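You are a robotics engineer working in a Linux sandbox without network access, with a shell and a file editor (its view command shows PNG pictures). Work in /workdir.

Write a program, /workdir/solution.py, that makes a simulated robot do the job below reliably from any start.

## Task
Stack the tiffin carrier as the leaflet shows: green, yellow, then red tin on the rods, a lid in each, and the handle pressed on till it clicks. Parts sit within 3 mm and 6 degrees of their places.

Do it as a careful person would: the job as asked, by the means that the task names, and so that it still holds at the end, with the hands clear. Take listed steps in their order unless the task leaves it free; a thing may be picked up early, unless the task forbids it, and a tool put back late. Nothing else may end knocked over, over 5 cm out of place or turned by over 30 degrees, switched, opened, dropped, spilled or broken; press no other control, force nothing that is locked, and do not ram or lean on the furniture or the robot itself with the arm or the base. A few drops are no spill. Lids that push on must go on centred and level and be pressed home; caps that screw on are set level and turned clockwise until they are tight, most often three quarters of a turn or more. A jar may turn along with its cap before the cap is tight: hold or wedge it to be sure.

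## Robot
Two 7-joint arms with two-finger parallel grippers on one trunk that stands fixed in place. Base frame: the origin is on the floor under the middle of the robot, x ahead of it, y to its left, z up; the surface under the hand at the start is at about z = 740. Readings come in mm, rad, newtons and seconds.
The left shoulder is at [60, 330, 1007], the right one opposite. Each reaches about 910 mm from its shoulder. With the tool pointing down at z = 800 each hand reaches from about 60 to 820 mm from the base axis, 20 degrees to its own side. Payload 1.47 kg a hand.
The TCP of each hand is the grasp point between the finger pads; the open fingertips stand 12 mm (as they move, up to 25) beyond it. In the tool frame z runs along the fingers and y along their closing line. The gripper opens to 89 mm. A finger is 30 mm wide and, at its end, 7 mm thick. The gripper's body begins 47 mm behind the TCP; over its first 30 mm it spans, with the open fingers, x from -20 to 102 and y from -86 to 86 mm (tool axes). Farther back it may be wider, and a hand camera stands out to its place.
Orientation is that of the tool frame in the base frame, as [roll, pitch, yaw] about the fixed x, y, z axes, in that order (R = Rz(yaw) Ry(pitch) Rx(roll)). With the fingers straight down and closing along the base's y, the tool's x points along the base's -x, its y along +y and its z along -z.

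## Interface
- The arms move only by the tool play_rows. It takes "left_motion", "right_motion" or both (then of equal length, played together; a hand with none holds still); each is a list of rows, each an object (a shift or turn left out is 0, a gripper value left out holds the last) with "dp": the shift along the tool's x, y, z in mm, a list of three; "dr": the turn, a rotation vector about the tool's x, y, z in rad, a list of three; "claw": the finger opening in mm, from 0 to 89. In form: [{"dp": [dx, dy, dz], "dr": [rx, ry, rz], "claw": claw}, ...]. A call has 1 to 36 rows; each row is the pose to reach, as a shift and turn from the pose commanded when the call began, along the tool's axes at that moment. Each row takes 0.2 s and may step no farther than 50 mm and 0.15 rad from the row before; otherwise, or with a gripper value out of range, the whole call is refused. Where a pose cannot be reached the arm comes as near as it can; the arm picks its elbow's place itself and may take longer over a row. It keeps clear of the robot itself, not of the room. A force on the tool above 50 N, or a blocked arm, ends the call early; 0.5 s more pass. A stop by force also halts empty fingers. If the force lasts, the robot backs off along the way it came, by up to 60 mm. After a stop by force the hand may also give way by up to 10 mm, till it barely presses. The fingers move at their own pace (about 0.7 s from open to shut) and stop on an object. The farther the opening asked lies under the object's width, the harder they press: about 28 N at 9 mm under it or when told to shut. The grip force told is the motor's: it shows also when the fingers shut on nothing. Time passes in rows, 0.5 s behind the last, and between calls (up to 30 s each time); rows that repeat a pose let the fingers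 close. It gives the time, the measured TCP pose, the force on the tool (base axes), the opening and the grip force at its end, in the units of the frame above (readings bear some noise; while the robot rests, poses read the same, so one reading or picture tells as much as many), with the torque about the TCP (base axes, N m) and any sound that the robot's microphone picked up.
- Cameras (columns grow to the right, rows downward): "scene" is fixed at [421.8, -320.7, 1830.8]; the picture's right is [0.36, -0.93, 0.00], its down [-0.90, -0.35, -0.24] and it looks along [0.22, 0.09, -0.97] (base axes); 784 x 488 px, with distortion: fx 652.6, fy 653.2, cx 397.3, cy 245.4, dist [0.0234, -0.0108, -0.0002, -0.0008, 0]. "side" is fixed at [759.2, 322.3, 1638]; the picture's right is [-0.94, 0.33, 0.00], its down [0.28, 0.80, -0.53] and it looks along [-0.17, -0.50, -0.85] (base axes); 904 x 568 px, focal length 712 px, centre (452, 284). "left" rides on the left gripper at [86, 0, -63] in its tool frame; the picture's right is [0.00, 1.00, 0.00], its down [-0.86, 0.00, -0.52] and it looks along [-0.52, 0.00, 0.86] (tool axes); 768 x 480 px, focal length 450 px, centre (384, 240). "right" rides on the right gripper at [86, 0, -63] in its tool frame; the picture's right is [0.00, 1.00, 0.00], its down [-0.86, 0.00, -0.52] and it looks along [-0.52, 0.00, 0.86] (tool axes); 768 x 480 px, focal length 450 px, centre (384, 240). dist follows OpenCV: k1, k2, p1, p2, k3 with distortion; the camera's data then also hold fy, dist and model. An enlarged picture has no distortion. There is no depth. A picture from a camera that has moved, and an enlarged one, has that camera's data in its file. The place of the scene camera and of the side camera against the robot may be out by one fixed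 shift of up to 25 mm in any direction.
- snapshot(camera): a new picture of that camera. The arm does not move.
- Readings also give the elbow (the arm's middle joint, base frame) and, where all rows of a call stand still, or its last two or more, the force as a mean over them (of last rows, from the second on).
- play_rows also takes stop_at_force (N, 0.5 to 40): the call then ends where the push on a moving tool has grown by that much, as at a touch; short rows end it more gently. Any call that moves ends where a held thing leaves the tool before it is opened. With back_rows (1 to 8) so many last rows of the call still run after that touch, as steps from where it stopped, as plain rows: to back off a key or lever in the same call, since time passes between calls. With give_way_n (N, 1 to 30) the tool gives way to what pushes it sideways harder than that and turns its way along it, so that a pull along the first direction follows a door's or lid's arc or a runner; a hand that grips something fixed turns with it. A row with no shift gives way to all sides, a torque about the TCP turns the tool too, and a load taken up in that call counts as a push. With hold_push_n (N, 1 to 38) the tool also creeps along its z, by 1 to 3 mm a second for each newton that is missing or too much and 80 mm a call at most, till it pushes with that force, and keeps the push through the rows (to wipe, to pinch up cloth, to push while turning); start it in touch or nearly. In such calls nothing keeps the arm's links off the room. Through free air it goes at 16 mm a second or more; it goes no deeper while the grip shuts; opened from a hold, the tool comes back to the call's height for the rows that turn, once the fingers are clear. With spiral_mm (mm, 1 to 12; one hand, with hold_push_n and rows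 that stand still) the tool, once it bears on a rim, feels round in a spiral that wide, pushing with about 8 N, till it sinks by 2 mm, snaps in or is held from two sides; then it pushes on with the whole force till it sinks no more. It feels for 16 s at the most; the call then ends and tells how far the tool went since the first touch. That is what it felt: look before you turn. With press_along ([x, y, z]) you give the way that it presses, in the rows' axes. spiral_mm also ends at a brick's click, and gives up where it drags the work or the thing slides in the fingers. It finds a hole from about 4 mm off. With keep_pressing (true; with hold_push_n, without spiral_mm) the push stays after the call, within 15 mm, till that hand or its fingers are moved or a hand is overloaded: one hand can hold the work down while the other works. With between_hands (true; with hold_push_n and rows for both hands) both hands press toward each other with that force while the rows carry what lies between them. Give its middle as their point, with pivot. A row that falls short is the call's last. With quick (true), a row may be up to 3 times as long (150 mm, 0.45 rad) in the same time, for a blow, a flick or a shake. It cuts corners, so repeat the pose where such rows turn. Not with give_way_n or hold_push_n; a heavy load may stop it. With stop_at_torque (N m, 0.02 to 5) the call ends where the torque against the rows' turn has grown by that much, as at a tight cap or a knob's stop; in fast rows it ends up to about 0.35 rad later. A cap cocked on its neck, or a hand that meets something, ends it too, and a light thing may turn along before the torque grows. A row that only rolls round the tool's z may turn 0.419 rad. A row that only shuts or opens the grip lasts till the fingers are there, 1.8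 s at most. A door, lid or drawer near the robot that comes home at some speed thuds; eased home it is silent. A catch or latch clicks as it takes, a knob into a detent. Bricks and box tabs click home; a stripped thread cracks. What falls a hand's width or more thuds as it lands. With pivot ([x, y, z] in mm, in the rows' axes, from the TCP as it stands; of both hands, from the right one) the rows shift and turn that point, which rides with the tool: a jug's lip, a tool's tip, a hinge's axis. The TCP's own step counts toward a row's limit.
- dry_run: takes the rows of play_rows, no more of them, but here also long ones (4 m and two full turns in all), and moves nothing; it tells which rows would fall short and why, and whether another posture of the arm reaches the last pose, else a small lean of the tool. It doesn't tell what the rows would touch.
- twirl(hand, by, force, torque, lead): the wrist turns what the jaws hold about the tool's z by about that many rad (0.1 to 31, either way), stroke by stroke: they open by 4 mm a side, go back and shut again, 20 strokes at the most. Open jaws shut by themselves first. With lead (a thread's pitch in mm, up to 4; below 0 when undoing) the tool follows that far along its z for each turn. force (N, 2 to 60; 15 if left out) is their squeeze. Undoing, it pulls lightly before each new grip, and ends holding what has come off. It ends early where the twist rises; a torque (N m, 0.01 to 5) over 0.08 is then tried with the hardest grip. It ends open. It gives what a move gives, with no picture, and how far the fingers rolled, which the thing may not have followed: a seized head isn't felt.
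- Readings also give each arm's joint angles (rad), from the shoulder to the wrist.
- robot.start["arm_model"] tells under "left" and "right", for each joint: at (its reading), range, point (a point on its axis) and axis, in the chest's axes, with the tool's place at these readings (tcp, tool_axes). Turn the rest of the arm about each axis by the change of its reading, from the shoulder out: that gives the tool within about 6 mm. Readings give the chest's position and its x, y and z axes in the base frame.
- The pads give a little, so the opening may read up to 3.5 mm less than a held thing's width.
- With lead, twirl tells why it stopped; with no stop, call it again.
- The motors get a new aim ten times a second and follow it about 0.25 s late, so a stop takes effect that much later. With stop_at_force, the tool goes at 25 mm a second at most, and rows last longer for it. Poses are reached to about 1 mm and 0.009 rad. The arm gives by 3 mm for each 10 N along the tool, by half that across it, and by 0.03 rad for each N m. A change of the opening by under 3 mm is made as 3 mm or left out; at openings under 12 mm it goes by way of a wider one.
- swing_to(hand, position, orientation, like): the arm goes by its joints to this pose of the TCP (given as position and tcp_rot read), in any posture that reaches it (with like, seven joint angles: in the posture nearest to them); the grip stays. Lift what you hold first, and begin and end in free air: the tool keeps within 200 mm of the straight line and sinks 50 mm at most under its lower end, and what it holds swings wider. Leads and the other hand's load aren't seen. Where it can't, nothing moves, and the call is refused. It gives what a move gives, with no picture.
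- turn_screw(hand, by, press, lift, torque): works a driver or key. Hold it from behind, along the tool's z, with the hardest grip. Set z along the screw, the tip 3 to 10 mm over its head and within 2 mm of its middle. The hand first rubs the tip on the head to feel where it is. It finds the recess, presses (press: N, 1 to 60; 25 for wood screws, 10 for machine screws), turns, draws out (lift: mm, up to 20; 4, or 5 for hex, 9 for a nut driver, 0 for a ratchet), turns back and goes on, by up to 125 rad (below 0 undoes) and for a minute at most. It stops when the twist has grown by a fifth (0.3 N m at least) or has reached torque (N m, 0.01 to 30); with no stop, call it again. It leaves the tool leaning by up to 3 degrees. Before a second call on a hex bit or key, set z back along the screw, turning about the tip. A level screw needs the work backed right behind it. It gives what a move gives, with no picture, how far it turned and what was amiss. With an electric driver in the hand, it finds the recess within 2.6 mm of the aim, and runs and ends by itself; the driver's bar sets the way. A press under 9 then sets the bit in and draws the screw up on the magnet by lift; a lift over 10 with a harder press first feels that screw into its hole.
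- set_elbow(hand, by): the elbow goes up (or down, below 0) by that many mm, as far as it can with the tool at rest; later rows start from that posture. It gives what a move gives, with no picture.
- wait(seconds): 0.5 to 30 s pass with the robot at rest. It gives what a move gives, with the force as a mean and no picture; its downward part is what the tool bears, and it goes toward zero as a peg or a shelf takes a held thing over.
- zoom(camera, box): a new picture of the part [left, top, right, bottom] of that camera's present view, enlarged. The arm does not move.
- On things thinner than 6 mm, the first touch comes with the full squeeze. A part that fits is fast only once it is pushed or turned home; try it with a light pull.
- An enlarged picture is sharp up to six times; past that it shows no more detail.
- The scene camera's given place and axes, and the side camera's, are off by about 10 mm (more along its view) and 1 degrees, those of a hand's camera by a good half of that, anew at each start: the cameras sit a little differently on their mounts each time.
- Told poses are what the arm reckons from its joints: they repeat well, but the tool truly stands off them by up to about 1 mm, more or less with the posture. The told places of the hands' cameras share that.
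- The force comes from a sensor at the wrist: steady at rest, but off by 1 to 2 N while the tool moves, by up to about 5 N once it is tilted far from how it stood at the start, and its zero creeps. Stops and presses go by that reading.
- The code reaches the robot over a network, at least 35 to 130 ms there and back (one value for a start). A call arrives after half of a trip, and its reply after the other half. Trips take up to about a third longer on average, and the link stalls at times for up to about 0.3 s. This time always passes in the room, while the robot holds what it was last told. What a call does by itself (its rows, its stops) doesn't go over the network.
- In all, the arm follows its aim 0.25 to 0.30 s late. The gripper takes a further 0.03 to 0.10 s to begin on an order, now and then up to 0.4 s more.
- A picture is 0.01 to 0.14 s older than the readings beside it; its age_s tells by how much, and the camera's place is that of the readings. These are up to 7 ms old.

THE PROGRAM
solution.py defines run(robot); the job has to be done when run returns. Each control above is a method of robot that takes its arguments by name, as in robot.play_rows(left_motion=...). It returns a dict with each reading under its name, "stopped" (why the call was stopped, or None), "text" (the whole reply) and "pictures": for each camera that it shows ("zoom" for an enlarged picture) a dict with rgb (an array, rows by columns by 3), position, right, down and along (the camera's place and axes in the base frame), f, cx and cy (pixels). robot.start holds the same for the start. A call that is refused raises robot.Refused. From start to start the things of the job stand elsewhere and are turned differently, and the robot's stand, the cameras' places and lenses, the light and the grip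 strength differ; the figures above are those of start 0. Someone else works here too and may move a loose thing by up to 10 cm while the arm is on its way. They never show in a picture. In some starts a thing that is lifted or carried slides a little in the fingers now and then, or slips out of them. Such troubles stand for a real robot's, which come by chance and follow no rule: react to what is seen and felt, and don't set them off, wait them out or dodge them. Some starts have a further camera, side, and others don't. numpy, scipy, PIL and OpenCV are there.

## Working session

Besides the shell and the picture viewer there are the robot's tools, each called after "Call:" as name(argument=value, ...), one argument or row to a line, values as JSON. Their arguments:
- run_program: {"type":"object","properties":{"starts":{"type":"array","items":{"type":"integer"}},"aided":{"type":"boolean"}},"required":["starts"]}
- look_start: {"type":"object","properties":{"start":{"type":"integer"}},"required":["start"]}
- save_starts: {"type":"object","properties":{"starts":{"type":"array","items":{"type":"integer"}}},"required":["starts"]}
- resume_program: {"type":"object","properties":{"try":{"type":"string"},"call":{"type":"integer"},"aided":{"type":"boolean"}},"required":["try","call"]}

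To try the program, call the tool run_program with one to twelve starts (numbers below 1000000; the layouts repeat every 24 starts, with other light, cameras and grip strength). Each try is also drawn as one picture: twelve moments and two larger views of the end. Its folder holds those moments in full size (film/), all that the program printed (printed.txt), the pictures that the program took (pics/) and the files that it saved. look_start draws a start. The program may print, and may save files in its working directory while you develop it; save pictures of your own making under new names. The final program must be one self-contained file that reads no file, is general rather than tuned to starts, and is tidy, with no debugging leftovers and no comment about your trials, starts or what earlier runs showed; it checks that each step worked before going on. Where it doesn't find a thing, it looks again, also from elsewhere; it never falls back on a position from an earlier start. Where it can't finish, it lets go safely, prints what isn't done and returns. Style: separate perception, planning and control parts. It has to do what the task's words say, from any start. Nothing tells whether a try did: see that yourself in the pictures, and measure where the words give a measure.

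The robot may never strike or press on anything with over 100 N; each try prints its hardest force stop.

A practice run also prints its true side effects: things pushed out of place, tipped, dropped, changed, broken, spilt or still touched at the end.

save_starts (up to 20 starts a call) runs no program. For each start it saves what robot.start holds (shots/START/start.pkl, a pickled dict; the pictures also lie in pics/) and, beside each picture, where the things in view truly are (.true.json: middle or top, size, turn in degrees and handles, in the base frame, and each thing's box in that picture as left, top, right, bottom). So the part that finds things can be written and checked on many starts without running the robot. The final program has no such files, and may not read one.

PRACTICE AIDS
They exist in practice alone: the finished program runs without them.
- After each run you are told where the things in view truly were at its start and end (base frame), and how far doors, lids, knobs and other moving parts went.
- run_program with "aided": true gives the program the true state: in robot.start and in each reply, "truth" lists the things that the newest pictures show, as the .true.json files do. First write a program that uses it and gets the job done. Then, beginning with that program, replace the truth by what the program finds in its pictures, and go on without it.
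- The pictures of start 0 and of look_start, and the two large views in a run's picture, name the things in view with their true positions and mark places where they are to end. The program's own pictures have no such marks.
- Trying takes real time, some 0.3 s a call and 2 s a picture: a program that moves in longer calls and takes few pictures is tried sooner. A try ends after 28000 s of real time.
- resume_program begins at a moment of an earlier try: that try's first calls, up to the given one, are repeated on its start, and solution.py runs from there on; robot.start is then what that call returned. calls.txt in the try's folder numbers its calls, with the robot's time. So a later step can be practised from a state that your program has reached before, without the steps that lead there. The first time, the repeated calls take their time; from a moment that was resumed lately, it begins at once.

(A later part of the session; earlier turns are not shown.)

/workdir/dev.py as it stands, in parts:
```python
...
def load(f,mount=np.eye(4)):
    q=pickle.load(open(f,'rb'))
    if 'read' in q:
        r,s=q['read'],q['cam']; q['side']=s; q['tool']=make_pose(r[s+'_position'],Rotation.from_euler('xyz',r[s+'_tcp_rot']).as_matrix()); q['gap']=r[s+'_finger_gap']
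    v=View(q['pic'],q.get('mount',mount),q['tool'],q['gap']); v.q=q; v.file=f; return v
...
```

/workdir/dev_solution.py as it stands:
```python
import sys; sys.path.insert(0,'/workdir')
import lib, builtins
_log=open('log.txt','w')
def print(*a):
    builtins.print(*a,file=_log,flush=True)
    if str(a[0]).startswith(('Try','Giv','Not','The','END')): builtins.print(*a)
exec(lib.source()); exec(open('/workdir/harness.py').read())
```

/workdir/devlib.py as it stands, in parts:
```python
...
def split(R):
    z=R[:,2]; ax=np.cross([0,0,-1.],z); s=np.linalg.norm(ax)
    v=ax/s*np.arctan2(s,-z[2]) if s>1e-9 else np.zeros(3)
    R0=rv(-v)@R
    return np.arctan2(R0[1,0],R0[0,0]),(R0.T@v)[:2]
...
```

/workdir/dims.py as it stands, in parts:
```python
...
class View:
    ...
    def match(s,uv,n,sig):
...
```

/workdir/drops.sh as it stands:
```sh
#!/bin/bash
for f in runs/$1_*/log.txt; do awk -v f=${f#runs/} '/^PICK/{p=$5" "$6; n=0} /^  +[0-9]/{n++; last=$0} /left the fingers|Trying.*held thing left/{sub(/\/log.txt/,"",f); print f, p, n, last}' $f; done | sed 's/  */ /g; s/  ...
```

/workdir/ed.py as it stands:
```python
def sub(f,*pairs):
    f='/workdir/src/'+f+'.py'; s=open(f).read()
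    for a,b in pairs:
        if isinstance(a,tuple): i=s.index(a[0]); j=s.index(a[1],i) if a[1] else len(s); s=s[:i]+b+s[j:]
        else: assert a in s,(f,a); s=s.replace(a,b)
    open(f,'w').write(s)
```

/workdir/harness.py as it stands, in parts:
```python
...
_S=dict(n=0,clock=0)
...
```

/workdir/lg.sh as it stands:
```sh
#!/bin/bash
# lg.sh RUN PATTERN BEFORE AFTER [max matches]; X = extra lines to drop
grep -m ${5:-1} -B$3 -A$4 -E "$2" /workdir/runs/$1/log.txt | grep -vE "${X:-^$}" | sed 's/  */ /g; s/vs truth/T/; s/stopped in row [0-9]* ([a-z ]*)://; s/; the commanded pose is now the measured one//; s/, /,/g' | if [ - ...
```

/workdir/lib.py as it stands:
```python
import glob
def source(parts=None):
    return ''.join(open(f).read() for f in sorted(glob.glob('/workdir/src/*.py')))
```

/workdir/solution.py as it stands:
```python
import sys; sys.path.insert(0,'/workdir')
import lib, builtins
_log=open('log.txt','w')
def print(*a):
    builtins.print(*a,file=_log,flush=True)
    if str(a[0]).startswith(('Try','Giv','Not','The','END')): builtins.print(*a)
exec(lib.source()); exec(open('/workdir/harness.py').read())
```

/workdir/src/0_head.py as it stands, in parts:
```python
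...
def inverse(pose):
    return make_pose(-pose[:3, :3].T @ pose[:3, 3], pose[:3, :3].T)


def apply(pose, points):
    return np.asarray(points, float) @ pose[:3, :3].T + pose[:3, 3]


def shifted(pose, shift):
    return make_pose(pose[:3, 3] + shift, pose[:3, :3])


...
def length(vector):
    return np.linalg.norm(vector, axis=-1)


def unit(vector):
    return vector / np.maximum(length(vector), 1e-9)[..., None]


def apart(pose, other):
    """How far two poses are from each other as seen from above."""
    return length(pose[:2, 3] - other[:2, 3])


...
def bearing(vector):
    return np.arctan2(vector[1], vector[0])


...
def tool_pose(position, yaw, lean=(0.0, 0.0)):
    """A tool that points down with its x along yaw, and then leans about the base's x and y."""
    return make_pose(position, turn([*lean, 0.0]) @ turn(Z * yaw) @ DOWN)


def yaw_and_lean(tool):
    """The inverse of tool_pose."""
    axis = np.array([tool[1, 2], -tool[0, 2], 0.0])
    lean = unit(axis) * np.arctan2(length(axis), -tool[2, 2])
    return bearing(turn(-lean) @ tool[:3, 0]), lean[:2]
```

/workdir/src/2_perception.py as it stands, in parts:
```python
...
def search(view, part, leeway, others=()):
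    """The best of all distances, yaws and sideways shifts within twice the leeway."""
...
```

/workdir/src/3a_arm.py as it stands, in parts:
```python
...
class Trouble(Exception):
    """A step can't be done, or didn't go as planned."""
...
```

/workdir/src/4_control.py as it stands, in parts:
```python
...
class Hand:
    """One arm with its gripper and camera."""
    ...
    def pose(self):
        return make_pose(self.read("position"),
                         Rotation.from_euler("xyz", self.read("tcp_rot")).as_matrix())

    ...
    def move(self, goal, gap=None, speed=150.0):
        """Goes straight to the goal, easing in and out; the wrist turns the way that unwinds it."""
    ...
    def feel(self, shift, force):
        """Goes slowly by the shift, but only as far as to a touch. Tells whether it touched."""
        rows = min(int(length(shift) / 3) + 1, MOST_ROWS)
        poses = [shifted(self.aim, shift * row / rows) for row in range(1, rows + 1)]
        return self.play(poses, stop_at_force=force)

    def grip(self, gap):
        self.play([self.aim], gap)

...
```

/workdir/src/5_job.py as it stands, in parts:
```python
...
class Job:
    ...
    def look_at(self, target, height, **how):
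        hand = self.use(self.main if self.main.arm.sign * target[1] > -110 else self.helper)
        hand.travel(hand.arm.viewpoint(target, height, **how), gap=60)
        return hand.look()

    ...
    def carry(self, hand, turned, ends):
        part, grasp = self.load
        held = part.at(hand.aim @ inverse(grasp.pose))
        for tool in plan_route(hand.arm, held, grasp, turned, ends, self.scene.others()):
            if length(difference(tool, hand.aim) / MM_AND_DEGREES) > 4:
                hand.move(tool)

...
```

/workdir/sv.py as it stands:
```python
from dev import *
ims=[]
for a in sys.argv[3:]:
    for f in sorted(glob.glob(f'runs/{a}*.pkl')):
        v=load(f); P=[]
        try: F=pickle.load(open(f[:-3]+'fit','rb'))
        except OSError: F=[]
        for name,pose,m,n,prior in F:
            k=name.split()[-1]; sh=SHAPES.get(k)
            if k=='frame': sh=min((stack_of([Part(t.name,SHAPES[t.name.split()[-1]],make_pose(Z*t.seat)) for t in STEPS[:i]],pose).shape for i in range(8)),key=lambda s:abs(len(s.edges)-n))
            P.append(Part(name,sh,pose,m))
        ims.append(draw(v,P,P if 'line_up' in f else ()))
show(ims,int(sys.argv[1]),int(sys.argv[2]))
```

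```bash
cd /workdir && Q=1 W=250 X='measure_stack|LOOK' ./lg.sh 018_start17 "PICK step 6" 0 75 | cut -c1-230
```

```text
PICK step 6 right handle [726. -10. 752.] cost 3.4
 494.3 r pick.travel.move [757.0,-58.4,963.1] F [0.2,0.1,-0.9] gap 23.6 q [0.0,1.0,0.5,0.8,0.0,1.2,-0.9] 
 495.7 r pick.travel [756.8,-58.7,963.1] F [0.6,0.2,-0.6] gap 23.6 q [0.0,1.0,0.5,0.8,0.0,1.2,-0.9] ['right hand out of reach,approached as far as the arm can: row 1']
 498.0 r pick.move [756.8,-58.3,805.3] F [0.5,0.1,-0.6] gap 23.6 q [0.0,1.1,0.5,1.0,0.0,0.9,-1.0] 
 FIT pick handle 0.89 moved [-2.5 -1. 1.5 0.2 0.2 0.1] T [-0.3 0.6 0.6] yaw -0.3 tilt 96.7/96
 499.7 r pick.move [754.0,-59.1,798.6] F [0.2,-0.2,-0.3] gap 23.6 q [-0.0,1.1,0.5,1.0,0.0,0.9,-1.0] 
 502.7 r pick.feel [750.7,-58.5,771.2] F [0.1,-0.2,0.2] gap 23.6 q [-0.0,1.1,0.5,1.1,0.0,0.8,-1.0]  TOUCH 
 503.9 r pick.move [750.8,-58.7,772.2] F [0.4,-0.4,-0.6] gap 23.6 q [-0.0,1.1,0.5,1.1,0.0,0.8,-1.0] 
 505.0 r pick.grip [750.9,-58.9,772.3] F [0.4,-0.7,-0.8] gap 16.0 q [-0.0,1.1,0.5,1.1,0.0,0.8,-1.0] 
 506.8 r set_down.carry.move [750.4,-58.4,832.5] F [0.4,0.1,-1.6] gap 16.0 q [-0.0,1.0,0.5,1.1,0.1,0.9,-1.0] 
 509.7 r set_down.carry.move [706.7,-277.3,860.0] F [0.5,0.0,-1.6] gap 16.0 q [-0.2,0.7,0.3,1.4,0.0,1.0,-0.7] 
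 512.0 r set_down.carry.move [561.7,-319.4,876.1] F [0.6,-0.2,-1.4] gap 16.0 q [-0.2,0.2,0.2,2.1,-0.1,0.9,-0.4] 
 515.9 r set_down.move [526.9,-271.6,810.3] F [0.5,0.0,-1.5] gap 16.0 q [0.4,0.5,0.1,2.3,-1.5,1.3,1.3] 
 518.5 r set_down.feel [526.8,-272.0,790.4] F [0.5,-0.1,-0.2] gap 16.0 q [0.5,0.5,0.1,2.3,-1.5,1.3,1.4]  TOUCH 
 519.5 r set_down.release.grip [526.8,-272.0,790.4] F [0.8,0.0,-0.3] gap 30.0 q [0.5,0.5,0.1,2.3,-1.5,1.3,1.4] 
 521.3 r set_down.release.move [524.0,-238.9,803.6] F [0.5,-0.2,-0.8] gap 30.0 q [0.5,0.5,0.2,2.2,-1.5,1.4,1.3] 
 523.6 r release.rise.move [523.7,-239.8,964.7] F [0.7,-0.1,-0.9] gap 30.0 q [0.5,0.1,0.2,2.3,-1.3,1.4,1.0] 
 527.6 r look_at.travel.move [600.3,-48.1,1060.4] F [0.4,-0.4,-0.8] gap 60.0 q [0.3,0.5,0.3,1.1,-0.1,1.6,0.1] 
 531.2 r look_at.travel.move [534.7,-283.4,964.0] F [0.3,-0.1,-0.6] gap 60.0 q [-0.0,0.0,0.1,2.0,0.0,1.1,-0.0] 
 SEEN handle 0.90 [ 561. -278. 740.] T [3. 1.2 0.1] yaw -0.4 tilt 0.7/0
PICK step 6 right handle [ 561. -278. 740.] cost 0.0
 534.9 r pick.travel.move [560.8,-277.3,964.1] F [0.3,-0.1,-0.7] gap 24.0 q [-0.0,0.1,0.1,1.9,-0.0,1.1,-0.0] 
 537.0 r pick.move [560.2,-277.9,823.4] F [0.3,-0.2,-1.0] gap 24.0 q [0.0,0.3,0.1,2.1,-0.0,0.7,-0.0] 
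 FIT pick handle 0.90 moved [-1.8 -0.4 0.5 0.1 0. -0. ] T [1.2 0.7 0.6] yaw -0.5 tilt 0.7/0
 538.6 r pick.move [559.1,-278.7,816.3] F [0.1,-0.3,-0.9] gap 24.0 q [0.0,0.3,0.1,2.1,-0.0,0.7,-0.0] 
 541.0 r pick.feel [558.9,-278.3,789.4] F [0.4,-0.2,-0.8] gap 24.0 q [0.0,0.4,0.1,2.1,-0.0,0.6,-0.0] 
 542.1 r pick.grip [558.8,-278.4,789.3] F [0.0,-0.3,0.1] gap 15.6 q [0.0,0.4,0.1,2.1,-0.0,0.6,-0.0] 
 544.2 r put_on.carry.move [558.8,-278.6,884.8] F [0.5,-0.2,-1.8] gap 15.6 q [-0.0,0.2,0.1,2.1,-0.0,0.9,-0.0] 
 548.1 r put_on.carry.move [559.9,-204.8,884.1] F [0.5,-0.4,-1.3] gap 15.6 q [-0.0,0.2,0.3,2.0,-0.1,0.9,-1.1] 
 549.9 r put_on.move [559.9,-205.5,978.2] F [0.3,-0.5,-1.8] gap 15.6 q [-0.0,0.1,0.3,1.8,-0.0,1.2,-1.1] 
 552.2 r put_on.move [601.5,-46.4,977.6] F [-0.6,-2.0,-1.3] gap 16.0 q [0.2,0.5,0.3,1.4,-0.2,1.3,-0.8] 
 FIT line_up handle 0.60 moved [ -3.3 -9.8 -15.8 -2. 2.1 -0.3] T [-0.8 -0.3 1.8] yaw -0.3 tilt 2.7/17
 FIT line_up frame 0.35 moved [ 2. 4.4 -0.8 -0.2 0. -0. ] T [ 4.1 -2.6 -1.1] yaw 2.9 tilt 0.4/0
Trying again,since the frame has moved.
 555.5 r set_down.carry.move [425.5,84.9,977.8] F [2.2,-2.1,-0.5] gap 16.0 q [0.5,0.3,0.4,1.7,-0.1,1.2,0.1] 
 557.0 r empty_hands.set_down.move [426.8,92.0,946.9] F [0.5,-0.2,-1.6] gap 15.6 q [0.5,0.3,0.4,1.7,-0.1,1.1,0.1]  the force on the tool passed its limit at 50 N (the readings are from after the stop); the commanded pose is now th
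 558.2 r empty_hands.feel [428.5,92.0,946.7] F [0.7,-0.5,-0.4] gap 15.6 q [0.5,0.3,0.4,1.7,-0.1,1.1,0.1]  TOUCH ['stops so far: 1,the hardest at 50 N']
 559.2 r empty_hands.release.grip [428.1,90.9,946.7] F [0.0,-0.6,-0.6] gap 29.6 q [0.5,0.3,0.4,1.7,-0.1,1.1,0.1] ['stops so far: 1,the hardest at 50 N']
 560.9 r empty_hands.release.move [428.7,91.6,981.8] F [0.4,-0.1,-0.9] gap 29.6 q [0.5,0.3,0.4,1.7,-0.1,1.2,0.1] ['stops so far: 1,the hardest at 50 N']
 563.6 r look_at.travel.move [600.5,-47.6,1059.6] F [0.3,-0.3,-0.8] gap 59.6 q [0.3,0.5,0.2,1.1,-0.1,1.6,0.1] ['stops so far: 1,the hardest at 50 N']
 567.5 r look_at.travel.move [601.4,-48.2,1059.9] F [0.7,-0.3,-0.5] gap 59.6 q [0.3,0.5,0.4,1.1,-0.2,1.6,-0.8] ['stops so far: 1,the hardest at 50 N']
 573.4 r look_at.travel.move [598.5,-63.3,1120.1] F [0.5,-0.3,-0.6] gap 59.6 q [0.4,0.4,0.1,1.0,-0.0,1.6,0.9] ['stops so far: 1,the hardest at 50 N']
Trying again,since the frame isn't to be seen.
 577.5 r look_at.travel.move [599.5,-47.1,1060.5] F [0.4,-0.1,-0.8] gap 59.6 q [0.3,0.5,0.2,1.1,-0.1,1.6,0.1] ['stops so far: 1,the hardest at 50 N']
 581.4 r look_at.travel.move [600.8,-48.7,1059.8] F [0.2,-0.2,-0.8] gap 59.6 q [0.3,0.5,0.4,1.1,-0.2,1.6,-0.8] ['stops so far: 1,the hardest at 50 N']
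 587.2 r look_at.travel.move [598.5,-64.0,1119.8] F [0.5,-0.2,-0.8] gap 59.6 q [0.4,0.4,0.1,1.1,-0.0,1.6,0.9] ['stops so far: 1,the hardest at 50 N']
Trying again,since the frame isn't to be seen.
 591.2 r look_at.travel.move [599.4,-47.8,1059.5] F [0.3,-0.1,-0.8] gap 59.6 q [0.3,0.5,0.2,1.1,-0.1,1.5,0.1] ['stops so far: 1,the hardest at 50 N']
```

```bash
cd /workdir && cat > slides.py <<'EOF'
import sys,glob,re,numpy as np
M={}
for f in sorted(sum((glob.glob(f'runs/{r}_*/log.txt') for r in sys.argv[1:]),[])):
    for l in open(f):
        if l.startswith('LOOK'): look=l.split()[1]
        m=re.match(r'\s+FIT (line_up|measure_held|held) (.*?) (\d\.\d\d) moved \[(.*?)\](.*)',l)
        if m:
            v=np.array(m[4].split(),float); k=m[2].split()[-1]; M.setdefault(k,[]).append(float(m[3])); t=re.search(r'/(\d+)',m[5])
            if k!='frame' and (abs(v[:3]).max()>3.5 or abs(v[3:]).max()>3 or float(m[3])<.7 or t and int(t[1])>3): print(f[5:-8],look,re.sub(' +',' ',l[14:-1]))
for k,v in M.items(): print(k,len(v),np.percentile(v,[0,2,10,50,90]).round(2))
EOF
python slides.py 017 018; X='measure_stack|look_at|park|pick.(move|travel)|rise' ./lg.sh 018_start8 "no handle" 105 0 | grep -vE "SEEN|survey" | tail -32
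```

```text
017_start0 008_line_up  green tin 0.95 moved [-0.2 -0. -7.1 0.3 -0. -0.2] vs truth [-0.6 -0.2 -3.9] yaw -0.9 tilt 0.6/1
017_start0 009_line_up  green tin 0.94 moved [ 0.1 0.1 -7.1 0.3 -0.1 -0.1] vs truth [-0.1 -0.1 -3.5] yaw -0.4 tilt 0.7/1
017_start3 021_line_up  yellow tin 0.89 moved [ 0. -0.5 -4.4 -0.2 -0.2 0.2] vs truth [-1.1 -0.2 -0.4] yaw 0.1 tilt 0.6/0
017_start3 022_line_up  yellow tin 0.89 moved [ 0.3 -0.5 -4.6 -0.3 -0.3 0.1] vs truth [-0.1 0.2 -0.1] yaw 0.6 tilt 0.4/0
017_start3 037_line_up  red tin 0.92 moved [-0.7 -0.1 -6.6 0.1 0.3 -0.3] vs truth [-1. 0.5 0.5] yaw -1.0 tilt 1.7/2
017_start3 038_line_up  red tin 0.89 moved [-0.8 0.3 -7. 0.3 0.4 -0.3] vs truth [-0.9 0. -0.6] yaw -0.5 tilt 1.5/1
017_start8 043_line_up  lid 0.86 moved [-0.2 -0.1 -6.8 0.1 -0.5 -0. ] vs truth [-0.3 0.3 0.2] yaw 0.0 tilt 1.0/0
018_start10 018_line_up  yellow tin 0.92 moved [ 0.1 0.1 -6.6 -0.2 -0.5 0.6] vs truth [-0.6 -0. -1.5] yaw 0.5 tilt 0.7/1
018_start10 019_line_up  yellow tin 0.92 moved [-0. -0.2 -6.9 -0.3 -0.4 0.6] vs truth [-0.8 0.4 -1.3] yaw 0.2 tilt 0.4/1
018_start17 023_line_up  yellow tin 0.93 moved [ 0. 0.7 -4.3 0.2 0.1 0.2] vs truth [-0.3 0.7 1.3] yaw 0.1 tilt 0.8/1
018_start17 024_line_up  yellow tin 0.94 moved [ 0. 1. -4.1 0.3 0.1 0.2] vs truth [0. 1. 0.7] yaw 0.1 tilt 0.8/1
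018_start17 058_line_up  handle 0.60 moved [ -3.3 -9.8 -15.8 -2. 2.1 -0.3] vs truth [-0.8 -0.3 1.8] yaw -0.3 tilt 2.7/17
018_start21 030_line_up  lid 0.88 moved [ 0.3 1.2 -4.3 1. -0.2 0.1] vs truth [ 0.1 0.2 -0.3] yaw 0.0 tilt 1.9/1
018_start21 031_line_up  lid 0.87 moved [ 0.7 0.9 -4.3 1. -0.3 0. ] vs truth [0.1 0.1 0.1] yaw 0.0 tilt 0.7/0
018_start21 052_line_up  handle 0.88 moved [-0.3 -0.4 -7. 0. 0.2 -0.1] vs truth [ 0.5 -0.8 0.1] yaw -0.1 tilt 0.3/0
018_start21 053_line_up  handle 0.86 moved [-0.2 -0.3 -7. 0.1 0.1 -0.2] vs truth [0.3 0.1 0.2] yaw -0.1 tilt 0.4/0
018_start7 031_line_up  red tin 0.95 moved [ 0. -0.4 -7.4 -0.1 -0.3 0.3] vs truth [-1.2 0.6 -0.4] yaw -0.0 tilt 0.7/1
018_start7 032_line_up  red tin 0.96 moved [ 0.3 -0.6 -7.2 -0. -0.2 0.2] vs truth [-0.5 0.7 -0.2] yaw -0.1 tilt 0.3/0
tin 144 [0.85 0.87 0.89 0.92 0.94]
frame 355 [0.   0.62 0.65 0.83 0.88]
lid 142 [0.77 0.8  0.82 0.87 0.9 ]
handle 69 [0.6  0.79 0.82 0.84 0.87]
 644.2 r set_down.carry.move [607.1,-325.3,832.8] F [0.3,0.1,-1.1] gap 16.1 
 647.5 r set_down.move [605.6,-364.6,811.0] F [0.2,0.3,0.8] gap 0.0  the held thing left the tool 
Trying again,since the part left the fingers.
LOOK 067_check_stack 
LOOK 070_locate 
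PICK step 6 right handle [ 612. -315. 749.] cost 0.0
LOOK 071_pick 
 FIT pick handle 0.85 moved [-1.5 -0.6 2. -0.5 0. -0. ] T [-0.8 -0.5 -1.3] yaw 0.2 tilt 95.5/96
 677.3 r pick.feel [615.2,-273.8,766.6] F [0.4,-0.3,-0.1] gap 24.0  TOUCH 
 679.6 r pick.grip [615.2,-274.0,767.7] F [0.7,-0.4,-0.3] gap 16.1 
 681.1 r set_down.carry.move [614.7,-273.9,824.7] F [0.1,-0.1,-0.5] gap 0.0  the held thing left the tool 
Trying again,since the part left the fingers.
LOOK 072_check_stack 
LOOK 075_locate 
PICK step 6 right handle [ 612. -311. 749.] cost 0.0
LOOK 076_pick 
 FIT pick handle 0.84 moved [-1.3 -0.1 2. -0.5 -0. -0. ] T [-0.7 -0.2 -1.2] yaw 0.3 tilt 95.5/96
 709.3 r pick.feel [615.1,-269.7,766.8] F [0.6,-0.2,0.1] gap 24.0  TOUCH 
 711.6 r pick.grip [615.2,-269.7,767.7] F [0.8,-0.1,-0.4] gap 16.1 
 713.3 r set_down.carry.move [615.4,-269.3,830.0] F [0.6,0.0,-1.0] gap 16.1 
 715.0 r set_down.carry.move [604.1,-279.4,831.9] F [0.4,-0.2,-1.1] gap 16.1 
 718.8 r set_down.move [605.5,-322.1,808.5] F [0.6,0.0,-0.3] gap 16.1 
 721.4 r set_down.feel [605.5,-322.9,788.9] F [0.7,0.0,0.9] gap 16.1  TOUCH 
 722.4 r set_down.release.grip [605.4,-322.9,788.7] F [0.6,0.0,-0.1] gap 29.9 
 724.1 r set_down.release.move [605.8,-354.9,802.2] F [0.7,0.0,-0.2] gap 29.9 
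LOOK 077_check_stack 
LOOK 078_locate 
LOOK 079_locate 
LOOK 081_locate 
LOOK 083_locate 
LOOK 085_locate 
Trying again,since no handle is to be found.
```

```bash
cd /workdir && ./drops.sh 018 | cut -c1-120; grep -h -A1 "put_on.press" runs/018_*/log.txt | sed 's/  */ /g; s/ q \[[^]]*\]//' | cut -c1-250; python - <<'EOF'
import pickle,glob
q=pickle.load(open(glob.glob('/workdir/runs/018_start17/058*.pkl')[0],'rb')); print([t for t in q['truth'] if 'handle' in t['name']])
EOF
```

```text
018_start10 handle [718. 9 426.9 r set_down.carry.move [712.0, -225.6, 859.4] gap 0.0 stopped in row 7  
018_start17 red tin 6 308.2 r put_on.carry.move [607.9, -433.3, 886.3] gap 0.0 stopped in row 6  ['heard: thud']
018_start18 handle [ 9 383.0 r set_down.move [588.6, -295.2, 851.3] gap 0.0 stopped in row 8  
018_start21 green tin 7 60.5 r put_on.carry.move [484.5, -151.9, 885.2] gap 0.0 stopped in row 16  
018_start3 green tin 7 56.6 r put_on.carry.move [517.9, -76.5, 852.6] gap 0.0 stopped in row 11  
018_start3 lid [711. 8 259.1 r put_on.carry.move [704.3, 128.0, 835.7] gap 0.0 stopped in row 5  
018_start3 lid [683. 8 288.9 l set_down.carry.move [458.6, 116.4, 829.8] gap 0.0 stopped in row 11  
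018_start3 handle [468. 7 564.2 r put_on.carry.move [495.8, -18.5, 852.9] gap 0.0 stopped in row 6  
018_start4 green tin 9 68.7 r put_on.move [670.1, -231.8, 981.5] gap 0.0 stopped in row 8  ['heard: thud']
018_start4 lid [599. 7 313.4 l set_down.carry.move [599.2, 185.3, 830.8] gap 0.0 stopped in row 5  
018_start4 handle [ 7 431.4 r put_on.carry.move [726.5, -334.6, 919.2] gap 0.0 stopped in row 21  
018_start4 handle [ 7 503.3 r put_on.carry.move [619.8, -346.0, 851.0] gap 0.0 stopped in row 6  
018_start7 handle [751. 11 436.4 r set_down.move [627.7, -357.2, 829.5] gap 0.0 stopped in row 10  
018_start8 lid [ 7 108.5 r put_on.carry.move [659.9, -444.7, 831.2] gap 0.0 stopped in row 5  
018_start8 handle [ 7 534.9 r set_down.carry.move [594.5, -362.6, 836.3] gap 0.0 stopped in row 5  
018_start8 handle [ 9 570.9 r set_down.move [597.2, -320.5, 819.7] gap 0.0 stopped in row 13  
018_start8 handle [ 9 647.5 r set_down.move [605.6, -364.6, 811.0] gap 0.0 stopped in row 14  
018_start8 handle [ 7 681.1 r set_down.carry.move [614.7, -273.9, 824.7] gap 0.0 stopped in row 5  
[{'name': 'tiffin handle', 'centre': [600.0, -55.0, 935.0], 'size': [145.0, 24.0, 48.0], 'yaw': 78.0, 'tilt': 17, 'foot_top_z': [891.0, 979.0]}]
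```

```bash
cd /workdir && cat > e1.py <<'EOF'
from ed import sub
sub('3a_arm',('ROD_HEIGHT + 15, 35.0','ROD_HEIGHT + 18, 35.0'))
sub('3b_plan',(('def backed_off(','def crowding'),'''def lies_flat(tool):
    return tool[2, 2] > -0.7


def backed_off(tool, distance):
    """The tool moved off what is between its fingers: up along their pads or, if flat, level."""
    if lies_flat(tool):
        return shifted(tool, -1.6 * distance * unit(tool[:3, 2] * (X + Y)))
    return shifted(tool, distance * unit(Z - tool[2, 1] * tool[:3, 1]))


'''))
sub('4_control',('6 * (self.aim[2, 2] > -0.7)','6 * lies_flat(self.aim)'))
sub('2_perception',(' if apart(guess.pose, last) < 125 else []:',':'))
sub('5_job',(('        if hand.feel(backed_off(tool, -7','        hand.grip(0)'),'''        hand.feel(backed_off(tool, -7 * grasp.grounded)[:3, 3] - hand.aim[:3, 3], 4)
        if hand.pose[2, 3] > tool[2, 3] + 7:
            raise Trouble(f"the fingers met something above the {part.name}")
'''),
('if held.match < 0.5:','if held.match < 0.68:'),
('''        self.carry(hand, tool if tool[2, 2] < -0.7 else tool_pose(tool[:3, 3], yaw_and_lean(tool)[0]), [goal[:3, 3]])
''','''        turned = tool_pose(tool[:3, 3], yaw_and_lean(tool)[0]) if lies_flat(tool) else tool
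        self.carry(hand, turned, [goal[:3, 3]])
'''))
EOF
python e1.py; cat > inject.py <<'EOF'
# dev only: opens the fingers on the way over the stack, to see how parts land
import os,re
_rng=np.random.default_rng(int(_time.time()*1000)%2**31)
_po=Job.put_on; _pl=Hand.play
def _put(self,hand,goal):
    _S['inject']=_rng.random()<_S.get('rate',{}).get(self.load[0].kind,.5) and _S.get('drops',0)<_S.get('most',99); _S['goal']=goal@self.load[1].pose
    try: return _po(self,hand,goal)
    finally: _S['inject']=False
_put.__name__='w'; Job.put_on=_put
def _play(self,poses,gap=None,**o):
    if _S.get('inject') and apart(poses[-1],_S['goal'])<3 and apart(poses[0],_S['goal'])>60:
        _S['inject']=False; _S['drops']=_S.get('drops',0)+1
        d=_rng.choice([_rng.uniform(0,25),_rng.uniform(10,110)]); w=unit((poses[0][:3,3]-poses[-1][:3,3])*(X+Y)); at=shifted(poses[-1],w*d)
        self.move(at); print(f'INJECT {_S["job"].load[0].name} step {_S["job"].scene.steps} at {d:.0f}')
        _pl(self,[self.aim],self.gap+8); _pl(self,[self.aim]*3,0)
        if not self.holding: raise Trouble('it was let fall')
        poses=[p for p in poses if apart(p,poses[-1])<=d]
    return _pl(self,poses,gap,**o)
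_play.__name__='w'; Hand.play=_play
EOF
cat > exp2.py <<'EOF'
# after a drop: pictures from several sides; stop when the part isn't plainly placed
_eh=Job.empty_hands
class _Stop(Exception): pass
def _e(self):
    if _S.get('drops',0)>_S.get('seen',0):
        _S['seen']=_S['drops']; name=STEPS[self.scene.steps].name; c=self.scene.stack.pose
        def dropped(tw,h): self.look_at(apply(c,Z*100),h,twist=tw,slant=.33)
        dropped(0,1090); T={(t['name'],*t['centre']):t for t in _S['truth']}
        odd=[t for t in T.values() if name in t['name'] and (t['tilt']>2 and not(name=='handle' and t['centre'][2]<752) or t['foot_top_z'][0]>742 and not any(abs(t['foot_top_z'][0]-740-s.seat)<2 and length(c[:2,3]-t['centre'][:2])<4 and (name=='lid' or abs((t['yaw']-bearing(c[:3,0])/DEGREE+90)%180-90)<4) for s in STEPS if s.name==name))]
        print('The drop:',name,self.scene.steps,[(np.round(apply(inverse(c),t['centre'])).tolist(),'yaw',round(t['yaw']-bearing(c[:3,0])/DEGREE),'tilt',t['tilt']) for t in odd] or 'plain')
        if odd:
            dropped(1.2,1060); dropped(-1.2,1060); raise _Stop
    return _eh(self)
_e.__name__='w'; Job.empty_hands=_e
_r2=run
def run(robot):
    _S['rate']={'tin':.45,'lid':.6,'handle':1}
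    try: _r2(robot)
    except _Stop: pass
EOF
(cat dev_solution.py; echo "exec(open('/workdir/inject.py').read()); exec(open('/workdir/exp2.py').read())") > solution.py
```

```text
(no output)
```

Call:
run_program(
  starts=[5,6,9,11,12,16,19,20,22,23,1,2],
  aided=true,
)

```text
start 5: the program ran to its end; ended at 1085 s after 485 calls; force stops 0; side effects: none; picture: runs/019_start5/film.png
truly, at the start (base frame, mm): tiffin frame middle [609.0, -75.0, 827.0], turned -171.0 degrees; green tin middle [538.0, -253.0, 764.0], turned -16.0 degrees; tin lid middle [737.0, 300.0, 748.0], turned 2.0 degrees; yellow tin middle [460.0, 164.0, 764.0], turned -158.0 degrees; tin lid middle [803.0, -394.0, 748.0], turned 176.0 degrees; red tin middle [638.0, -534.0, 764.0], turned -144.0 degrees; tin lid middle [731.0, 78.0, 748.0], turned 168.0 degrees; tiffin handle middle [744.0, -110.0, 764.0], turned -105.0 degrees
truly, at the end (base frame, mm): 
Trying again, since it was let fall.
The drop: lid 3 plain
Trying again, since no lid is to be found.
Trying again, since no lid is to be found.
Trying again, since no lid is to be found.
Trying again, since no lid is to be found.
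Trying again, since no lid is to be found.
Trying again, since no lid is to be found.
Trying again, since no lid is to be found.
Trying again, since no lid is to be found.
Trying again, since no lid is to be found.
Trying again, since no lid is to be found.
Not done: put on the lid, put on the handle, press the handle till it clicks.
END clock 1085.4 looks 156 cpu 144

start 6: the program ran to its end; ended at 130 s after 58 calls; force stops 0; side effects: none; picture: runs/019_start6/film.png
truly, at the start (base frame, mm): tiffin frame middle [679.0, -81.0, 827.0], turned -150.0 degrees; green tin middle [549.0, -287.0, 764.0], turned -63.0 degrees; tin lid middle [723.0, 291.0, 748.0], turned -7.0 degrees; yellow tin middle [531.0, 95.0, 764.0], turned -4.0 degrees; tin lid middle [753.0, -283.0, 748.0], turned 0.0 degrees; red tin middle [721.0, -503.0, 764.0], turned -12.0 degrees; tin lid middle [681.0, 76.0, 748.0], turned -93.0 degrees; tiffin handle middle [422.0, -90.0, 750.0], turned -55.0 degrees
truly, at the end (base frame, mm): tiffin frame middle [679.0, -81.0, 827.0], turned -150.0 degrees; green tin middle [680.0, -81.0, 769.0], turned 30.0 degrees; tin lid middle [723.0, 291.0, 748.0], turned -7.0 degrees; yellow tin middle [531.0, 95.0, 764.0], turned -4.0 degrees; tin lid middle [681.0, -89.0, 807.0], turned 9.0 degrees; red tin middle [721.0, -503.0, 764.0], turned -12.0 degrees; tin lid middle [681.0, 76.0, 748.0], turned -93.0 degrees; tiffin handle middle [422.0, -90.0, 750.0], turned -55.0 degrees; leaflet middle [952.0, -90.0, 873.0], turned -88.0 degrees
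Trying again, since it was let fall.
The drop: lid 1 [([-4.0, -9.0, 67.0], 'yaw', -21, 'tilt', 87)]

start 9: the program ran to its end; ended at 268 s after 127 calls; force stops 0; side effects: none; picture: runs/019_start9/film.png
truly, at the start (base frame, mm): tiffin frame middle [631.0, -105.0, 827.0], turned -89.0 degrees; green tin middle [432.0, -213.0, 764.0], turned -66.0 degrees; tin lid middle [630.0, 272.0, 748.0], turned -129.0 degrees; yellow tin middle [431.0, -34.0, 764.0], turned -177.0 degrees; tin lid middle [717.0, -267.0, 748.0], turned -62.0 degrees; red tin middle [758.0, -529.0, 764.0], turned 9.0 degrees; tin lid middle [718.0, 63.0, 748.0], turned 144.0 degrees; tiffin handle middle [611.0, -406.0, 750.0], turned 17.0 degrees
truly, at the end (base frame, mm): tiffin frame middle [631.0, -105.0, 827.0], turned -89.0 degrees; green tin middle [631.0, -105.0, 769.0], turned 91.0 degrees; tin lid middle [630.0, 272.0, 748.0], turned -129.0 degrees; yellow tin middle [631.0, -104.0, 819.0], turned -89.0 degrees; tin lid middle [632.0, -105.0, 786.0], turned -16.0 degrees; red tin middle [636.0, -114.0, 869.0], turned 135.0 degrees; tin lid middle [632.0, -103.0, 836.0], turned -168.0 degrees; tiffin handle middle [611.0, -406.0, 750.0], turned 17.0 degrees; leaflet middle [943.0, -62.0, 873.0], turned -84.0 degrees
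Trying again, since it was let fall.
The drop: red tin 4 [([10.0, 5.0, 129.0], 'yaw', 224, 'tilt', 0)]

start 11: the program ran to its end; ended at 85 s after 35 calls; force stops 0; side effects: none; picture: runs/019_start11/film.png
truly, at the start (base frame, mm): tiffin frame middle [526.0, -178.0, 827.0], turned -4.0 degrees; green tin middle [515.0, -401.0, 764.0], turned -96.0 degrees; tin lid middle [748.0, 159.0, 748.0], turned -7.0 degrees; yellow tin middle [576.0, 29.0, 764.0], turned 58.0 degrees; tin lid middle [689.0, -412.0, 748.0], turned 175.0 degrees; red tin middle [729.0, -577.0, 764.0], turned 179.0 degrees; tin lid middle [742.0, -13.0, 748.0], turned -105.0 degrees; tiffin handle middle [727.0, -173.0, 750.0], turned 82.0 degrees
truly, at the end (base frame, mm): tiffin frame middle [526.0, -178.0, 827.0], turned -4.0 degrees; green tin middle [523.0, -272.0, 767.0], turned -4.0 degrees; tin lid middle [748.0, 159.0, 748.0], turned -7.0 degrees; yellow tin middle [576.0, 29.0, 764.0], turned 58.0 degrees; tin lid middle [689.0, -412.0, 748.0], turned 175.0 degrees; red tin middle [729.0, -577.0, 764.0], turned 179.0 degrees; tin lid middle [742.0, -13.0, 748.0], turned -105.0 degrees; tiffin handle middle [727.0, -173.0, 750.0], turned 82.0 degrees
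Trying again, since it was let fall.
The drop: green tin 0 [([4.0, -94.0, 27.0], 'yaw', 1, 'tilt', 3)]

start 12: the program ran to its end; ended at 95 s after 44 calls; force stops 0; side effects: none; picture: runs/019_start12/film.png
truly, at the start (base frame, mm): tiffin frame middle [581.0, -147.0, 827.0], turned -95.0 degrees; green tin middle [489.0, -322.0, 764.0], turned -10.0 degrees; tin lid middle [638.0, 179.0, 748.0], turned 12.0 degrees; yellow tin middle [473.0, 35.0, 764.0], turned 109.0 degrees; tin lid middle [733.0, -346.0, 748.0], turned -114.0 degrees; red tin middle [550.0, -501.0, 764.0], turned -164.0 degrees; tin lid middle [735.0, 47.0, 748.0], turned -178.0 degrees; tiffin handle middle [726.0, -165.0, 750.0], turned -54.0 degrees
truly, at the end (base frame, mm): tiffin frame middle [585.0, -138.0, 827.0], turned -99.0 degrees; green tin middle [574.0, -127.0, 769.0], turned -97.0 degrees; tin lid middle [638.0, 179.0, 748.0], turned 12.0 degrees; yellow tin middle [473.0, 35.0, 764.0], turned 109.0 degrees; tin lid middle [733.0, -346.0, 748.0], turned -114.0 degrees; red tin middle [550.0, -501.0, 764.0], turned -164.0 degrees; tin lid middle [735.0, 47.0, 748.0], turned -178.0 degrees; tiffin handle middle [726.0, -165.0, 750.0], turned -54.0 degrees; leaflet middle [951.0, -158.0, 873.0], turned -94.0 degrees
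Trying again, since the green tin has moved.
Trying again, since it was let fall.
The drop: green tin 0 [([18.0, 9.0, 29.0], 'yaw', -182, 'tilt', 0)]

start 16: the program ran to its end; ended at 247 s after 133 calls; force stops 0; side effects: tin lid was dropped, not set down; tin yellow was dropped, not set down; picture: runs/019_start16/film.png
truly, at the start (base frame, mm): tiffin frame middle [524.0, -114.0, 827.0], turned -164.0 degrees; green tin middle [467.0, -310.0, 764.0], turned 11.0 degrees; tin lid middle [486.0, 246.0, 748.0], turned 13.0 degrees; yellow tin middle [603.0, 57.0, 764.0], turned -27.0 degrees; tin lid middle [695.0, -301.0, 748.0], turned -179.0 degrees; red tin middle [566.0, -531.0, 764.0], turned -135.0 degrees; tin lid middle [784.0, 196.0, 748.0], turned 128.0 degrees; tiffin handle middle [714.0, -116.0, 764.0], turned -122.0 degrees
truly, at the end (base frame, mm): tiffin frame middle [525.0, -112.0, 827.0], turned -164.0 degrees; green tin middle [524.0, -113.0, 769.0], turned 16.0 degrees; tin lid middle [524.0, -114.0, 786.0], turned -43.0 degrees; yellow tin middle [638.0, -67.0, 766.0], turned 60.0 degrees; tin lid middle [599.0, -185.0, 748.0], turned -132.0 degrees; red tin middle [566.0, -531.0, 764.0], turned -135.0 degrees; tin lid middle [784.0, 196.0, 748.0], turned 128.0 degrees; tiffin handle middle [714.0, -116.0, 764.0], turned -122.0 degrees
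Trying again, since the part left the fingers.
Trying again, since it was let fall.
The drop: lid 1 plain
Trying again, since the part left the fingers.
Trying again, since it was let fall.
The drop: yellow tin 2 [([121.0, 12.0, 25.0], 'yaw', 43, 'tilt', 3)]

start 19: the program ran to its end; ended at 120 s after 58 calls; force stops 0; side effects: none; picture: runs/019_start19/film.png
truly, at the start (base frame, mm): tiffin frame middle [640.0, -103.0, 827.0], turned 148.0 degrees; green tin middle [564.0, -297.0, 764.0], turned -45.0 degrees; tin lid middle [779.0, 262.0, 748.0], turned 128.0 degrees; yellow tin middle [380.0, 70.0, 764.0], turned 128.0 degrees; tin lid middle [757.0, -322.0, 748.0], turned 152.0 degrees; red tin middle [688.0, -530.0, 764.0], turned -76.0 degrees; tin lid middle [712.0, 71.0, 748.0], turned 57.0 degrees; tiffin handle middle [800.0, -110.0, 764.0], turned -92.0 degrees
truly, at the end (base frame, mm): tiffin frame middle [640.0, -104.0, 827.0], turned 148.0 degrees; green tin middle [640.0, -102.0, 769.0], turned -32.0 degrees; tin lid middle [779.0, 262.0, 748.0], turned 128.0 degrees; yellow tin middle [380.0, 70.0, 764.0], turned 128.0 degrees; tin lid middle [641.0, -106.0, 795.0], turned 135.0 degrees; red tin middle [688.0, -530.0, 764.0], turned -76.0 degrees; tin lid middle [712.0, 71.0, 748.0], turned 57.0 degrees; tiffin handle middle [800.0, -110.0, 764.0], turned -92.0 degrees; leaflet middle [963.0, -135.0, 873.0], turned -90.0 degrees
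Trying again, since it was let fall.
The drop: lid 1 [([3.0, -2.0, 56.0], 'yaw', 167, 'tilt', 12)]

start 20: the program ran to its end; ended at 195 s after 91 calls; force stops 0; side effects: tin lid was dropped, not set down; tin yellow was dropped, not set down; picture: runs/019_start20/film.png
truly, at the start (base frame, mm): tiffin frame middle [529.0, -12.0, 827.0], turned -171.0 degrees; green tin middle [566.0, -222.0, 764.0], turned 150.0 degrees; tin lid middle [614.0, 313.0, 748.0], turned -87.0 degrees; yellow tin middle [560.0, 157.0, 764.0], turned -9.0 degrees; tin lid middle [737.0, -225.0, 748.0], turned -70.0 degrees; red tin middle [616.0, -393.0, 764.0], turned 163.0 degrees; tin lid middle [749.0, 188.0, 748.0], turned -85.0 degrees; tiffin handle middle [740.0, 26.0, 750.0], turned -103.0 degrees
truly, at the end (base frame, mm): tiffin frame middle [530.0, -12.0, 827.0], turned -171.0 degrees; green tin middle [530.0, -12.0, 769.0], turned -171.0 degrees; tin lid middle [614.0, 313.0, 748.0], turned -87.0 degrees; yellow tin middle [518.0, 0.0, 819.0], turned 6.0 degrees; tin lid middle [528.0, -11.0, 786.0], turned -65.0 degrees; red tin middle [616.0, -393.0, 764.0], turned 163.0 degrees; tin lid middle [749.0, 188.0, 748.0], turned -85.0 degrees; tiffin handle middle [740.0, 26.0, 750.0], turned -103.0 degrees
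Trying again, since it was let fall.
The drop: lid 1 plain
Trying again, since it was let fall.
The drop: yellow tin 2 [([-11.0, 12.0, 78.0], 'yaw', -2, 'tilt', 0)]

start 22: the program ran to its end; ended at 114 s after 51 calls; force stops 0; side effects: none; picture: runs/019_start22/film.png
truly, at the start (base frame, mm): tiffin frame middle [516.0, -110.0, 827.0], turned -82.0 degrees; green tin middle [424.0, -304.0, 764.0], turned -161.0 degrees; tin lid middle [722.0, 268.0, 748.0], turned -166.0 degrees; yellow tin middle [529.0, 74.0, 764.0], turned -126.0 degrees; tin lid middle [618.0, -320.0, 748.0], turned -78.0 degrees; red tin middle [672.0, -557.0, 764.0], turned -172.0 degrees; tin lid middle [755.0, 106.0, 748.0], turned -81.0 degrees; tiffin handle middle [716.0, -78.0, 750.0], turned -121.0 degrees
truly, at the end (base frame, mm): tiffin frame middle [516.0, -118.0, 827.0], turned -82.0 degrees; green tin middle [590.0, -127.0, 768.0], turned 164.0 degrees; tin lid middle [722.0, 268.0, 748.0], turned -166.0 degrees; yellow tin middle [529.0, 74.0, 764.0], turned -126.0 degrees; tin lid middle [618.0, -320.0, 748.0], turned -78.0 degrees; red tin middle [672.0, -557.0, 764.0], turned -172.0 degrees; tin lid middle [755.0, 106.0, 748.0], turned -81.0 degrees; tiffin handle middle [716.0, -78.0, 750.0], turned -121.0 degrees
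Trying again, since it was let fall.
The drop: green tin 0 [([27.0, 69.0, 27.0], 'yaw', 246, 'tilt', 4)]

start 23: the program ran to its end; ended at 133 s after 59 calls; force stops 0; side effects: none; picture: runs/019_start23/film.png
truly, at the start (base frame, mm): tiffin frame middle [644.0, -124.0, 827.0], turned -87.0 degrees; green tin middle [434.0, -291.0, 764.0], turned -59.0 degrees; tin lid middle [781.0, 286.0, 748.0], turned -62.0 degrees; yellow tin middle [521.0, 60.0, 764.0], turned -102.0 degrees; tin lid middle [694.0, -347.0, 748.0], turned -87.0 degrees; red tin middle [623.0, -484.0, 764.0], turned -1.0 degrees; tin lid middle [666.0, 62.0, 748.0], turned -76.0 degrees; tiffin handle middle [817.0, -170.0, 750.0], turned 25.0 degrees
truly, at the end (base frame, mm): tiffin frame middle [646.0, -125.0, 827.0], turned -85.0 degrees; green tin middle [683.0, -121.0, 769.0], turned -132.0 degrees; tin lid middle [781.0, 286.0, 748.0], turned -62.0 degrees; yellow tin middle [521.0, 60.0, 764.0], turned -102.0 degrees; tin lid middle [694.0, -347.0, 748.0], turned -87.0 degrees; red tin middle [623.0, -484.0, 764.0], turned -1.0 degrees; tin lid middle [666.0, 62.0, 748.0], turned -76.0 degrees; tiffin handle middle [817.0, -170.0, 750.0], turned 25.0 degrees; leaflet middle [1014.0, -49.0, 873.0], turned -91.0 degrees
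Trying again, since it was let fall.
The drop: green tin 0 plain
Trying again, since it was let fall.
The drop: green tin 0 [([-1.0, 38.0, 28.0], 'yaw', -45, 'tilt', 0)]

start 1: the program ran to its end; ended at 249 s after 115 calls; force stops 1, the hardest at 50 N; side effects: none; picture: runs/019_start1/film.png
truly, at the start (base frame, mm): tiffin frame middle [553.0, -191.0, 827.0], turned 108.0 degrees; green tin middle [570.0, -377.0, 764.0], turned -85.0 degrees; tin lid middle [719.0, 150.0, 748.0], turned 81.0 degrees; yellow tin middle [490.0, 113.0, 764.0], turned 156.0 degrees; tin lid middle [734.0, -354.0, 748.0], turned 148.0 degrees; red tin middle [484.0, -568.0, 764.0], turned -152.0 degrees; tin lid middle [663.0, 6.0, 748.0], turned -75.0 degrees; tiffin handle middle [770.0, -153.0, 764.0], turned -113.0 degrees
truly, at the end (base frame, mm): tiffin frame middle [555.0, -191.0, 827.0], turned 108.0 degrees; green tin middle [554.0, -191.0, 769.0], turned -72.0 degrees; tin lid middle [719.0, 150.0, 748.0], turned 81.0 degrees; yellow tin middle [557.0, -168.0, 844.0], turned 50.0 degrees; tin lid middle [710.0, -334.0, 748.0], turned 142.0 degrees; red tin middle [484.0, -568.0, 764.0], turned -152.0 degrees; tin lid middle [554.0, -189.0, 786.0], turned -144.0 degrees; tiffin handle middle [770.0, -153.0, 764.0], turned -113.0 degrees
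Trying again, since the part left the fingers.
The drop: green tin 0 plain
Trying again, since the part left the fingers.
Trying again, since it was let fall.
The drop: yellow tin 2 [([-21.0, 8.0, 103.0], 'yaw', 122, 'tilt', 69)]

start 2: the program ran to its end; ended at 383 s after 184 calls; force stops 0; side effects: none; picture: runs/019_start2/film.png
truly, at the start (base frame, mm): tiffin frame middle [538.0, -191.0, 827.0], turned 112.0 degrees; green tin middle [547.0, -411.0, 764.0], turned -16.0 degrees; tin lid middle [487.0, 225.0, 748.0], turned 113.0 degrees; yellow tin middle [581.0, 29.0, 764.0], turned 3.0 degrees; tin lid middle [700.0, -244.0, 748.0], turned -90.0 degrees; red tin middle [730.0, -420.0, 764.0], turned -117.0 degrees; tin lid middle [740.0, 109.0, 748.0], turned -70.0 degrees; tiffin handle middle [747.0, -77.0, 750.0], turned -76.0 degrees
truly, at the end (base frame, mm): tiffin frame middle [538.0, -192.0, 827.0], turned 111.0 degrees; green tin middle [538.0, -192.0, 769.0], turned -69.0 degrees; tin lid middle [539.0, -192.0, 836.0], turned -12.0 degrees; yellow tin middle [538.0, -192.0, 819.0], turned -69.0 degrees; tin lid middle [539.0, -192.0, 786.0], turned -129.0 degrees; red tin middle [538.0, -192.0, 869.0], turned 111.0 degrees; tin lid middle [541.0, -188.0, 895.0], turned -78.0 degrees; tiffin handle middle [747.0, -77.0, 750.0], turned -76.0 degrees
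Trying again, since the yellow tin has moved.
Trying again, since it was let fall.
The drop: lid 5 [([-2.0, 4.0, 155.0], 'yaw', -9, 'tilt', 13)]
```

```bash
cd /workdir && python sv.py 3 520 $(for s in 5 6 9 11 12 16 19 20 22 23 1 2; do f=$(ls runs/019_start$s/*dropped.pkl | tail -3 | head -1); echo ${f#runs/} | sed 's/_dropped.pkl//'; done); ./lg.sh 019_start1 "passed its limit" 12 6; python - <<'EOF'
import pickle,glob
for f in sorted(glob.glob('/workdir/runs/019_start5/*.pkl'))[22:40]:
    q=pickle.load(open(f,'rb')); print(f[-18:],[(t['centre'],t['tilt']) for t in q['truth'] if 'lid' in t['name']])
EOF
```

```text
 172.1 r carry.move._play [638.4,-47.6,831.1] F [0.2,0.0,-0.7] gap 17.6 
 174.2 r put_on.move._play [638.3,-47.5,960.7] F [0.1,-0.4,-0.8] gap 17.6 
 176.4 r put_on.move._play [556.2,-190.9,960.4] F [0.1,0.1,-0.5] gap 17.6 
LOOK 021_line_up 
 FIT line_up lid 0.86 moved [ 0.6 -0.1 0.2 -0.1 -0.3 -0. ] T [ 0.9 -0.9 0.4] yaw 0.0 tilt 0.6/0
 FIT line_up frame 0.88 moved [ 0.7 -0.9 -0.1 -0.3 -0.1 -0.1] T [ 2.1 -0. -0.1] yaw -0.0 tilt 0.7/0
 178.1 r line_up.move._play [555.1,-190.3,960.2] F [0.3,0.0,-0.7] gap 17.6 
 185.9 r put_on.feel._play [554.8,-190.6,828.1] F [0.2,-0.1,-0.5] gap 17.6 
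LOOK 022_line_up 
 FIT line_up lid 0.86 moved [ 0.6 -0.4 0.5 -0.2 -0.3 -0. ] T [ 0.4 -0.9 0.4] yaw 0.0 tilt 0.6/0
 FIT line_up frame 0.92 moved [-0.6 -0.8 -0.1 -0.2 0.3 -0.1] T [ 1.3 -0. -0.1] yaw -0.0 tilt 0.3/0
 187.5 r line_up.move._play [554.9,-190.6,828.4] F [0.2,-0.1,-0.5] gap 17.6 
 190.0 r put_on.feel._play [554.8,-190.3,806.3] F [0.1,-0.4,0.5] gap 17.6  the force on the tool passed its limit at 50 N (the readings are from after the stop); the comm
 191.0 r release.grip._play [555.7,-191.0,806.4] F [0.2,-0.2,-0.2] gap 31.6 ['stops so far: 1,the hardest at 50 N']
 192.7 r release.move._play [554.9,-191.1,841.1] F [0.0,-0.2,-0.2] gap 31.6 ['stops so far: 1,the hardest at 50 N']
 194.7 r rise.move._play [555.1,-191.1,964.0] F [0.1,-0.2,-0.3] gap 31.6 ['stops so far: 1,the hardest at 50 N']
 198.2 r travel.move._play [552.6,-191.7,1060.3] F [0.2,0.0,-0.2] gap 59.5 ['stops so far: 1,the hardest at 50 N']
LOOK 023_check_stack 
 FIT measure_stack frame 0.86 moved [-0.8 0.8 0.3 0.7 -0. -0.4] T [0.6 0.7 0.3] yaw -0.3 tilt 0.7/0
t5/023_dropped.pkl []
24_check_stack.pkl []
rt5/025_locate.pkl []
tart5/026_pick.pkl []
27_check_stack.pkl []
rt5/028_locate.pkl []
tart5/029_pick.pkl []
t5/030_line_up.pkl []
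t5/031_line_up.pkl []
32_check_stack.pkl []
rt5/033_locate.pkl []
tart5/034_pick.pkl []
t5/035_line_up.pkl []
t5/036_line_up.pkl []
37_check_stack.pkl []
rt5/038_survey.pkl []
rt5/039_survey.pkl []
rt5/040_survey.pkl []
```

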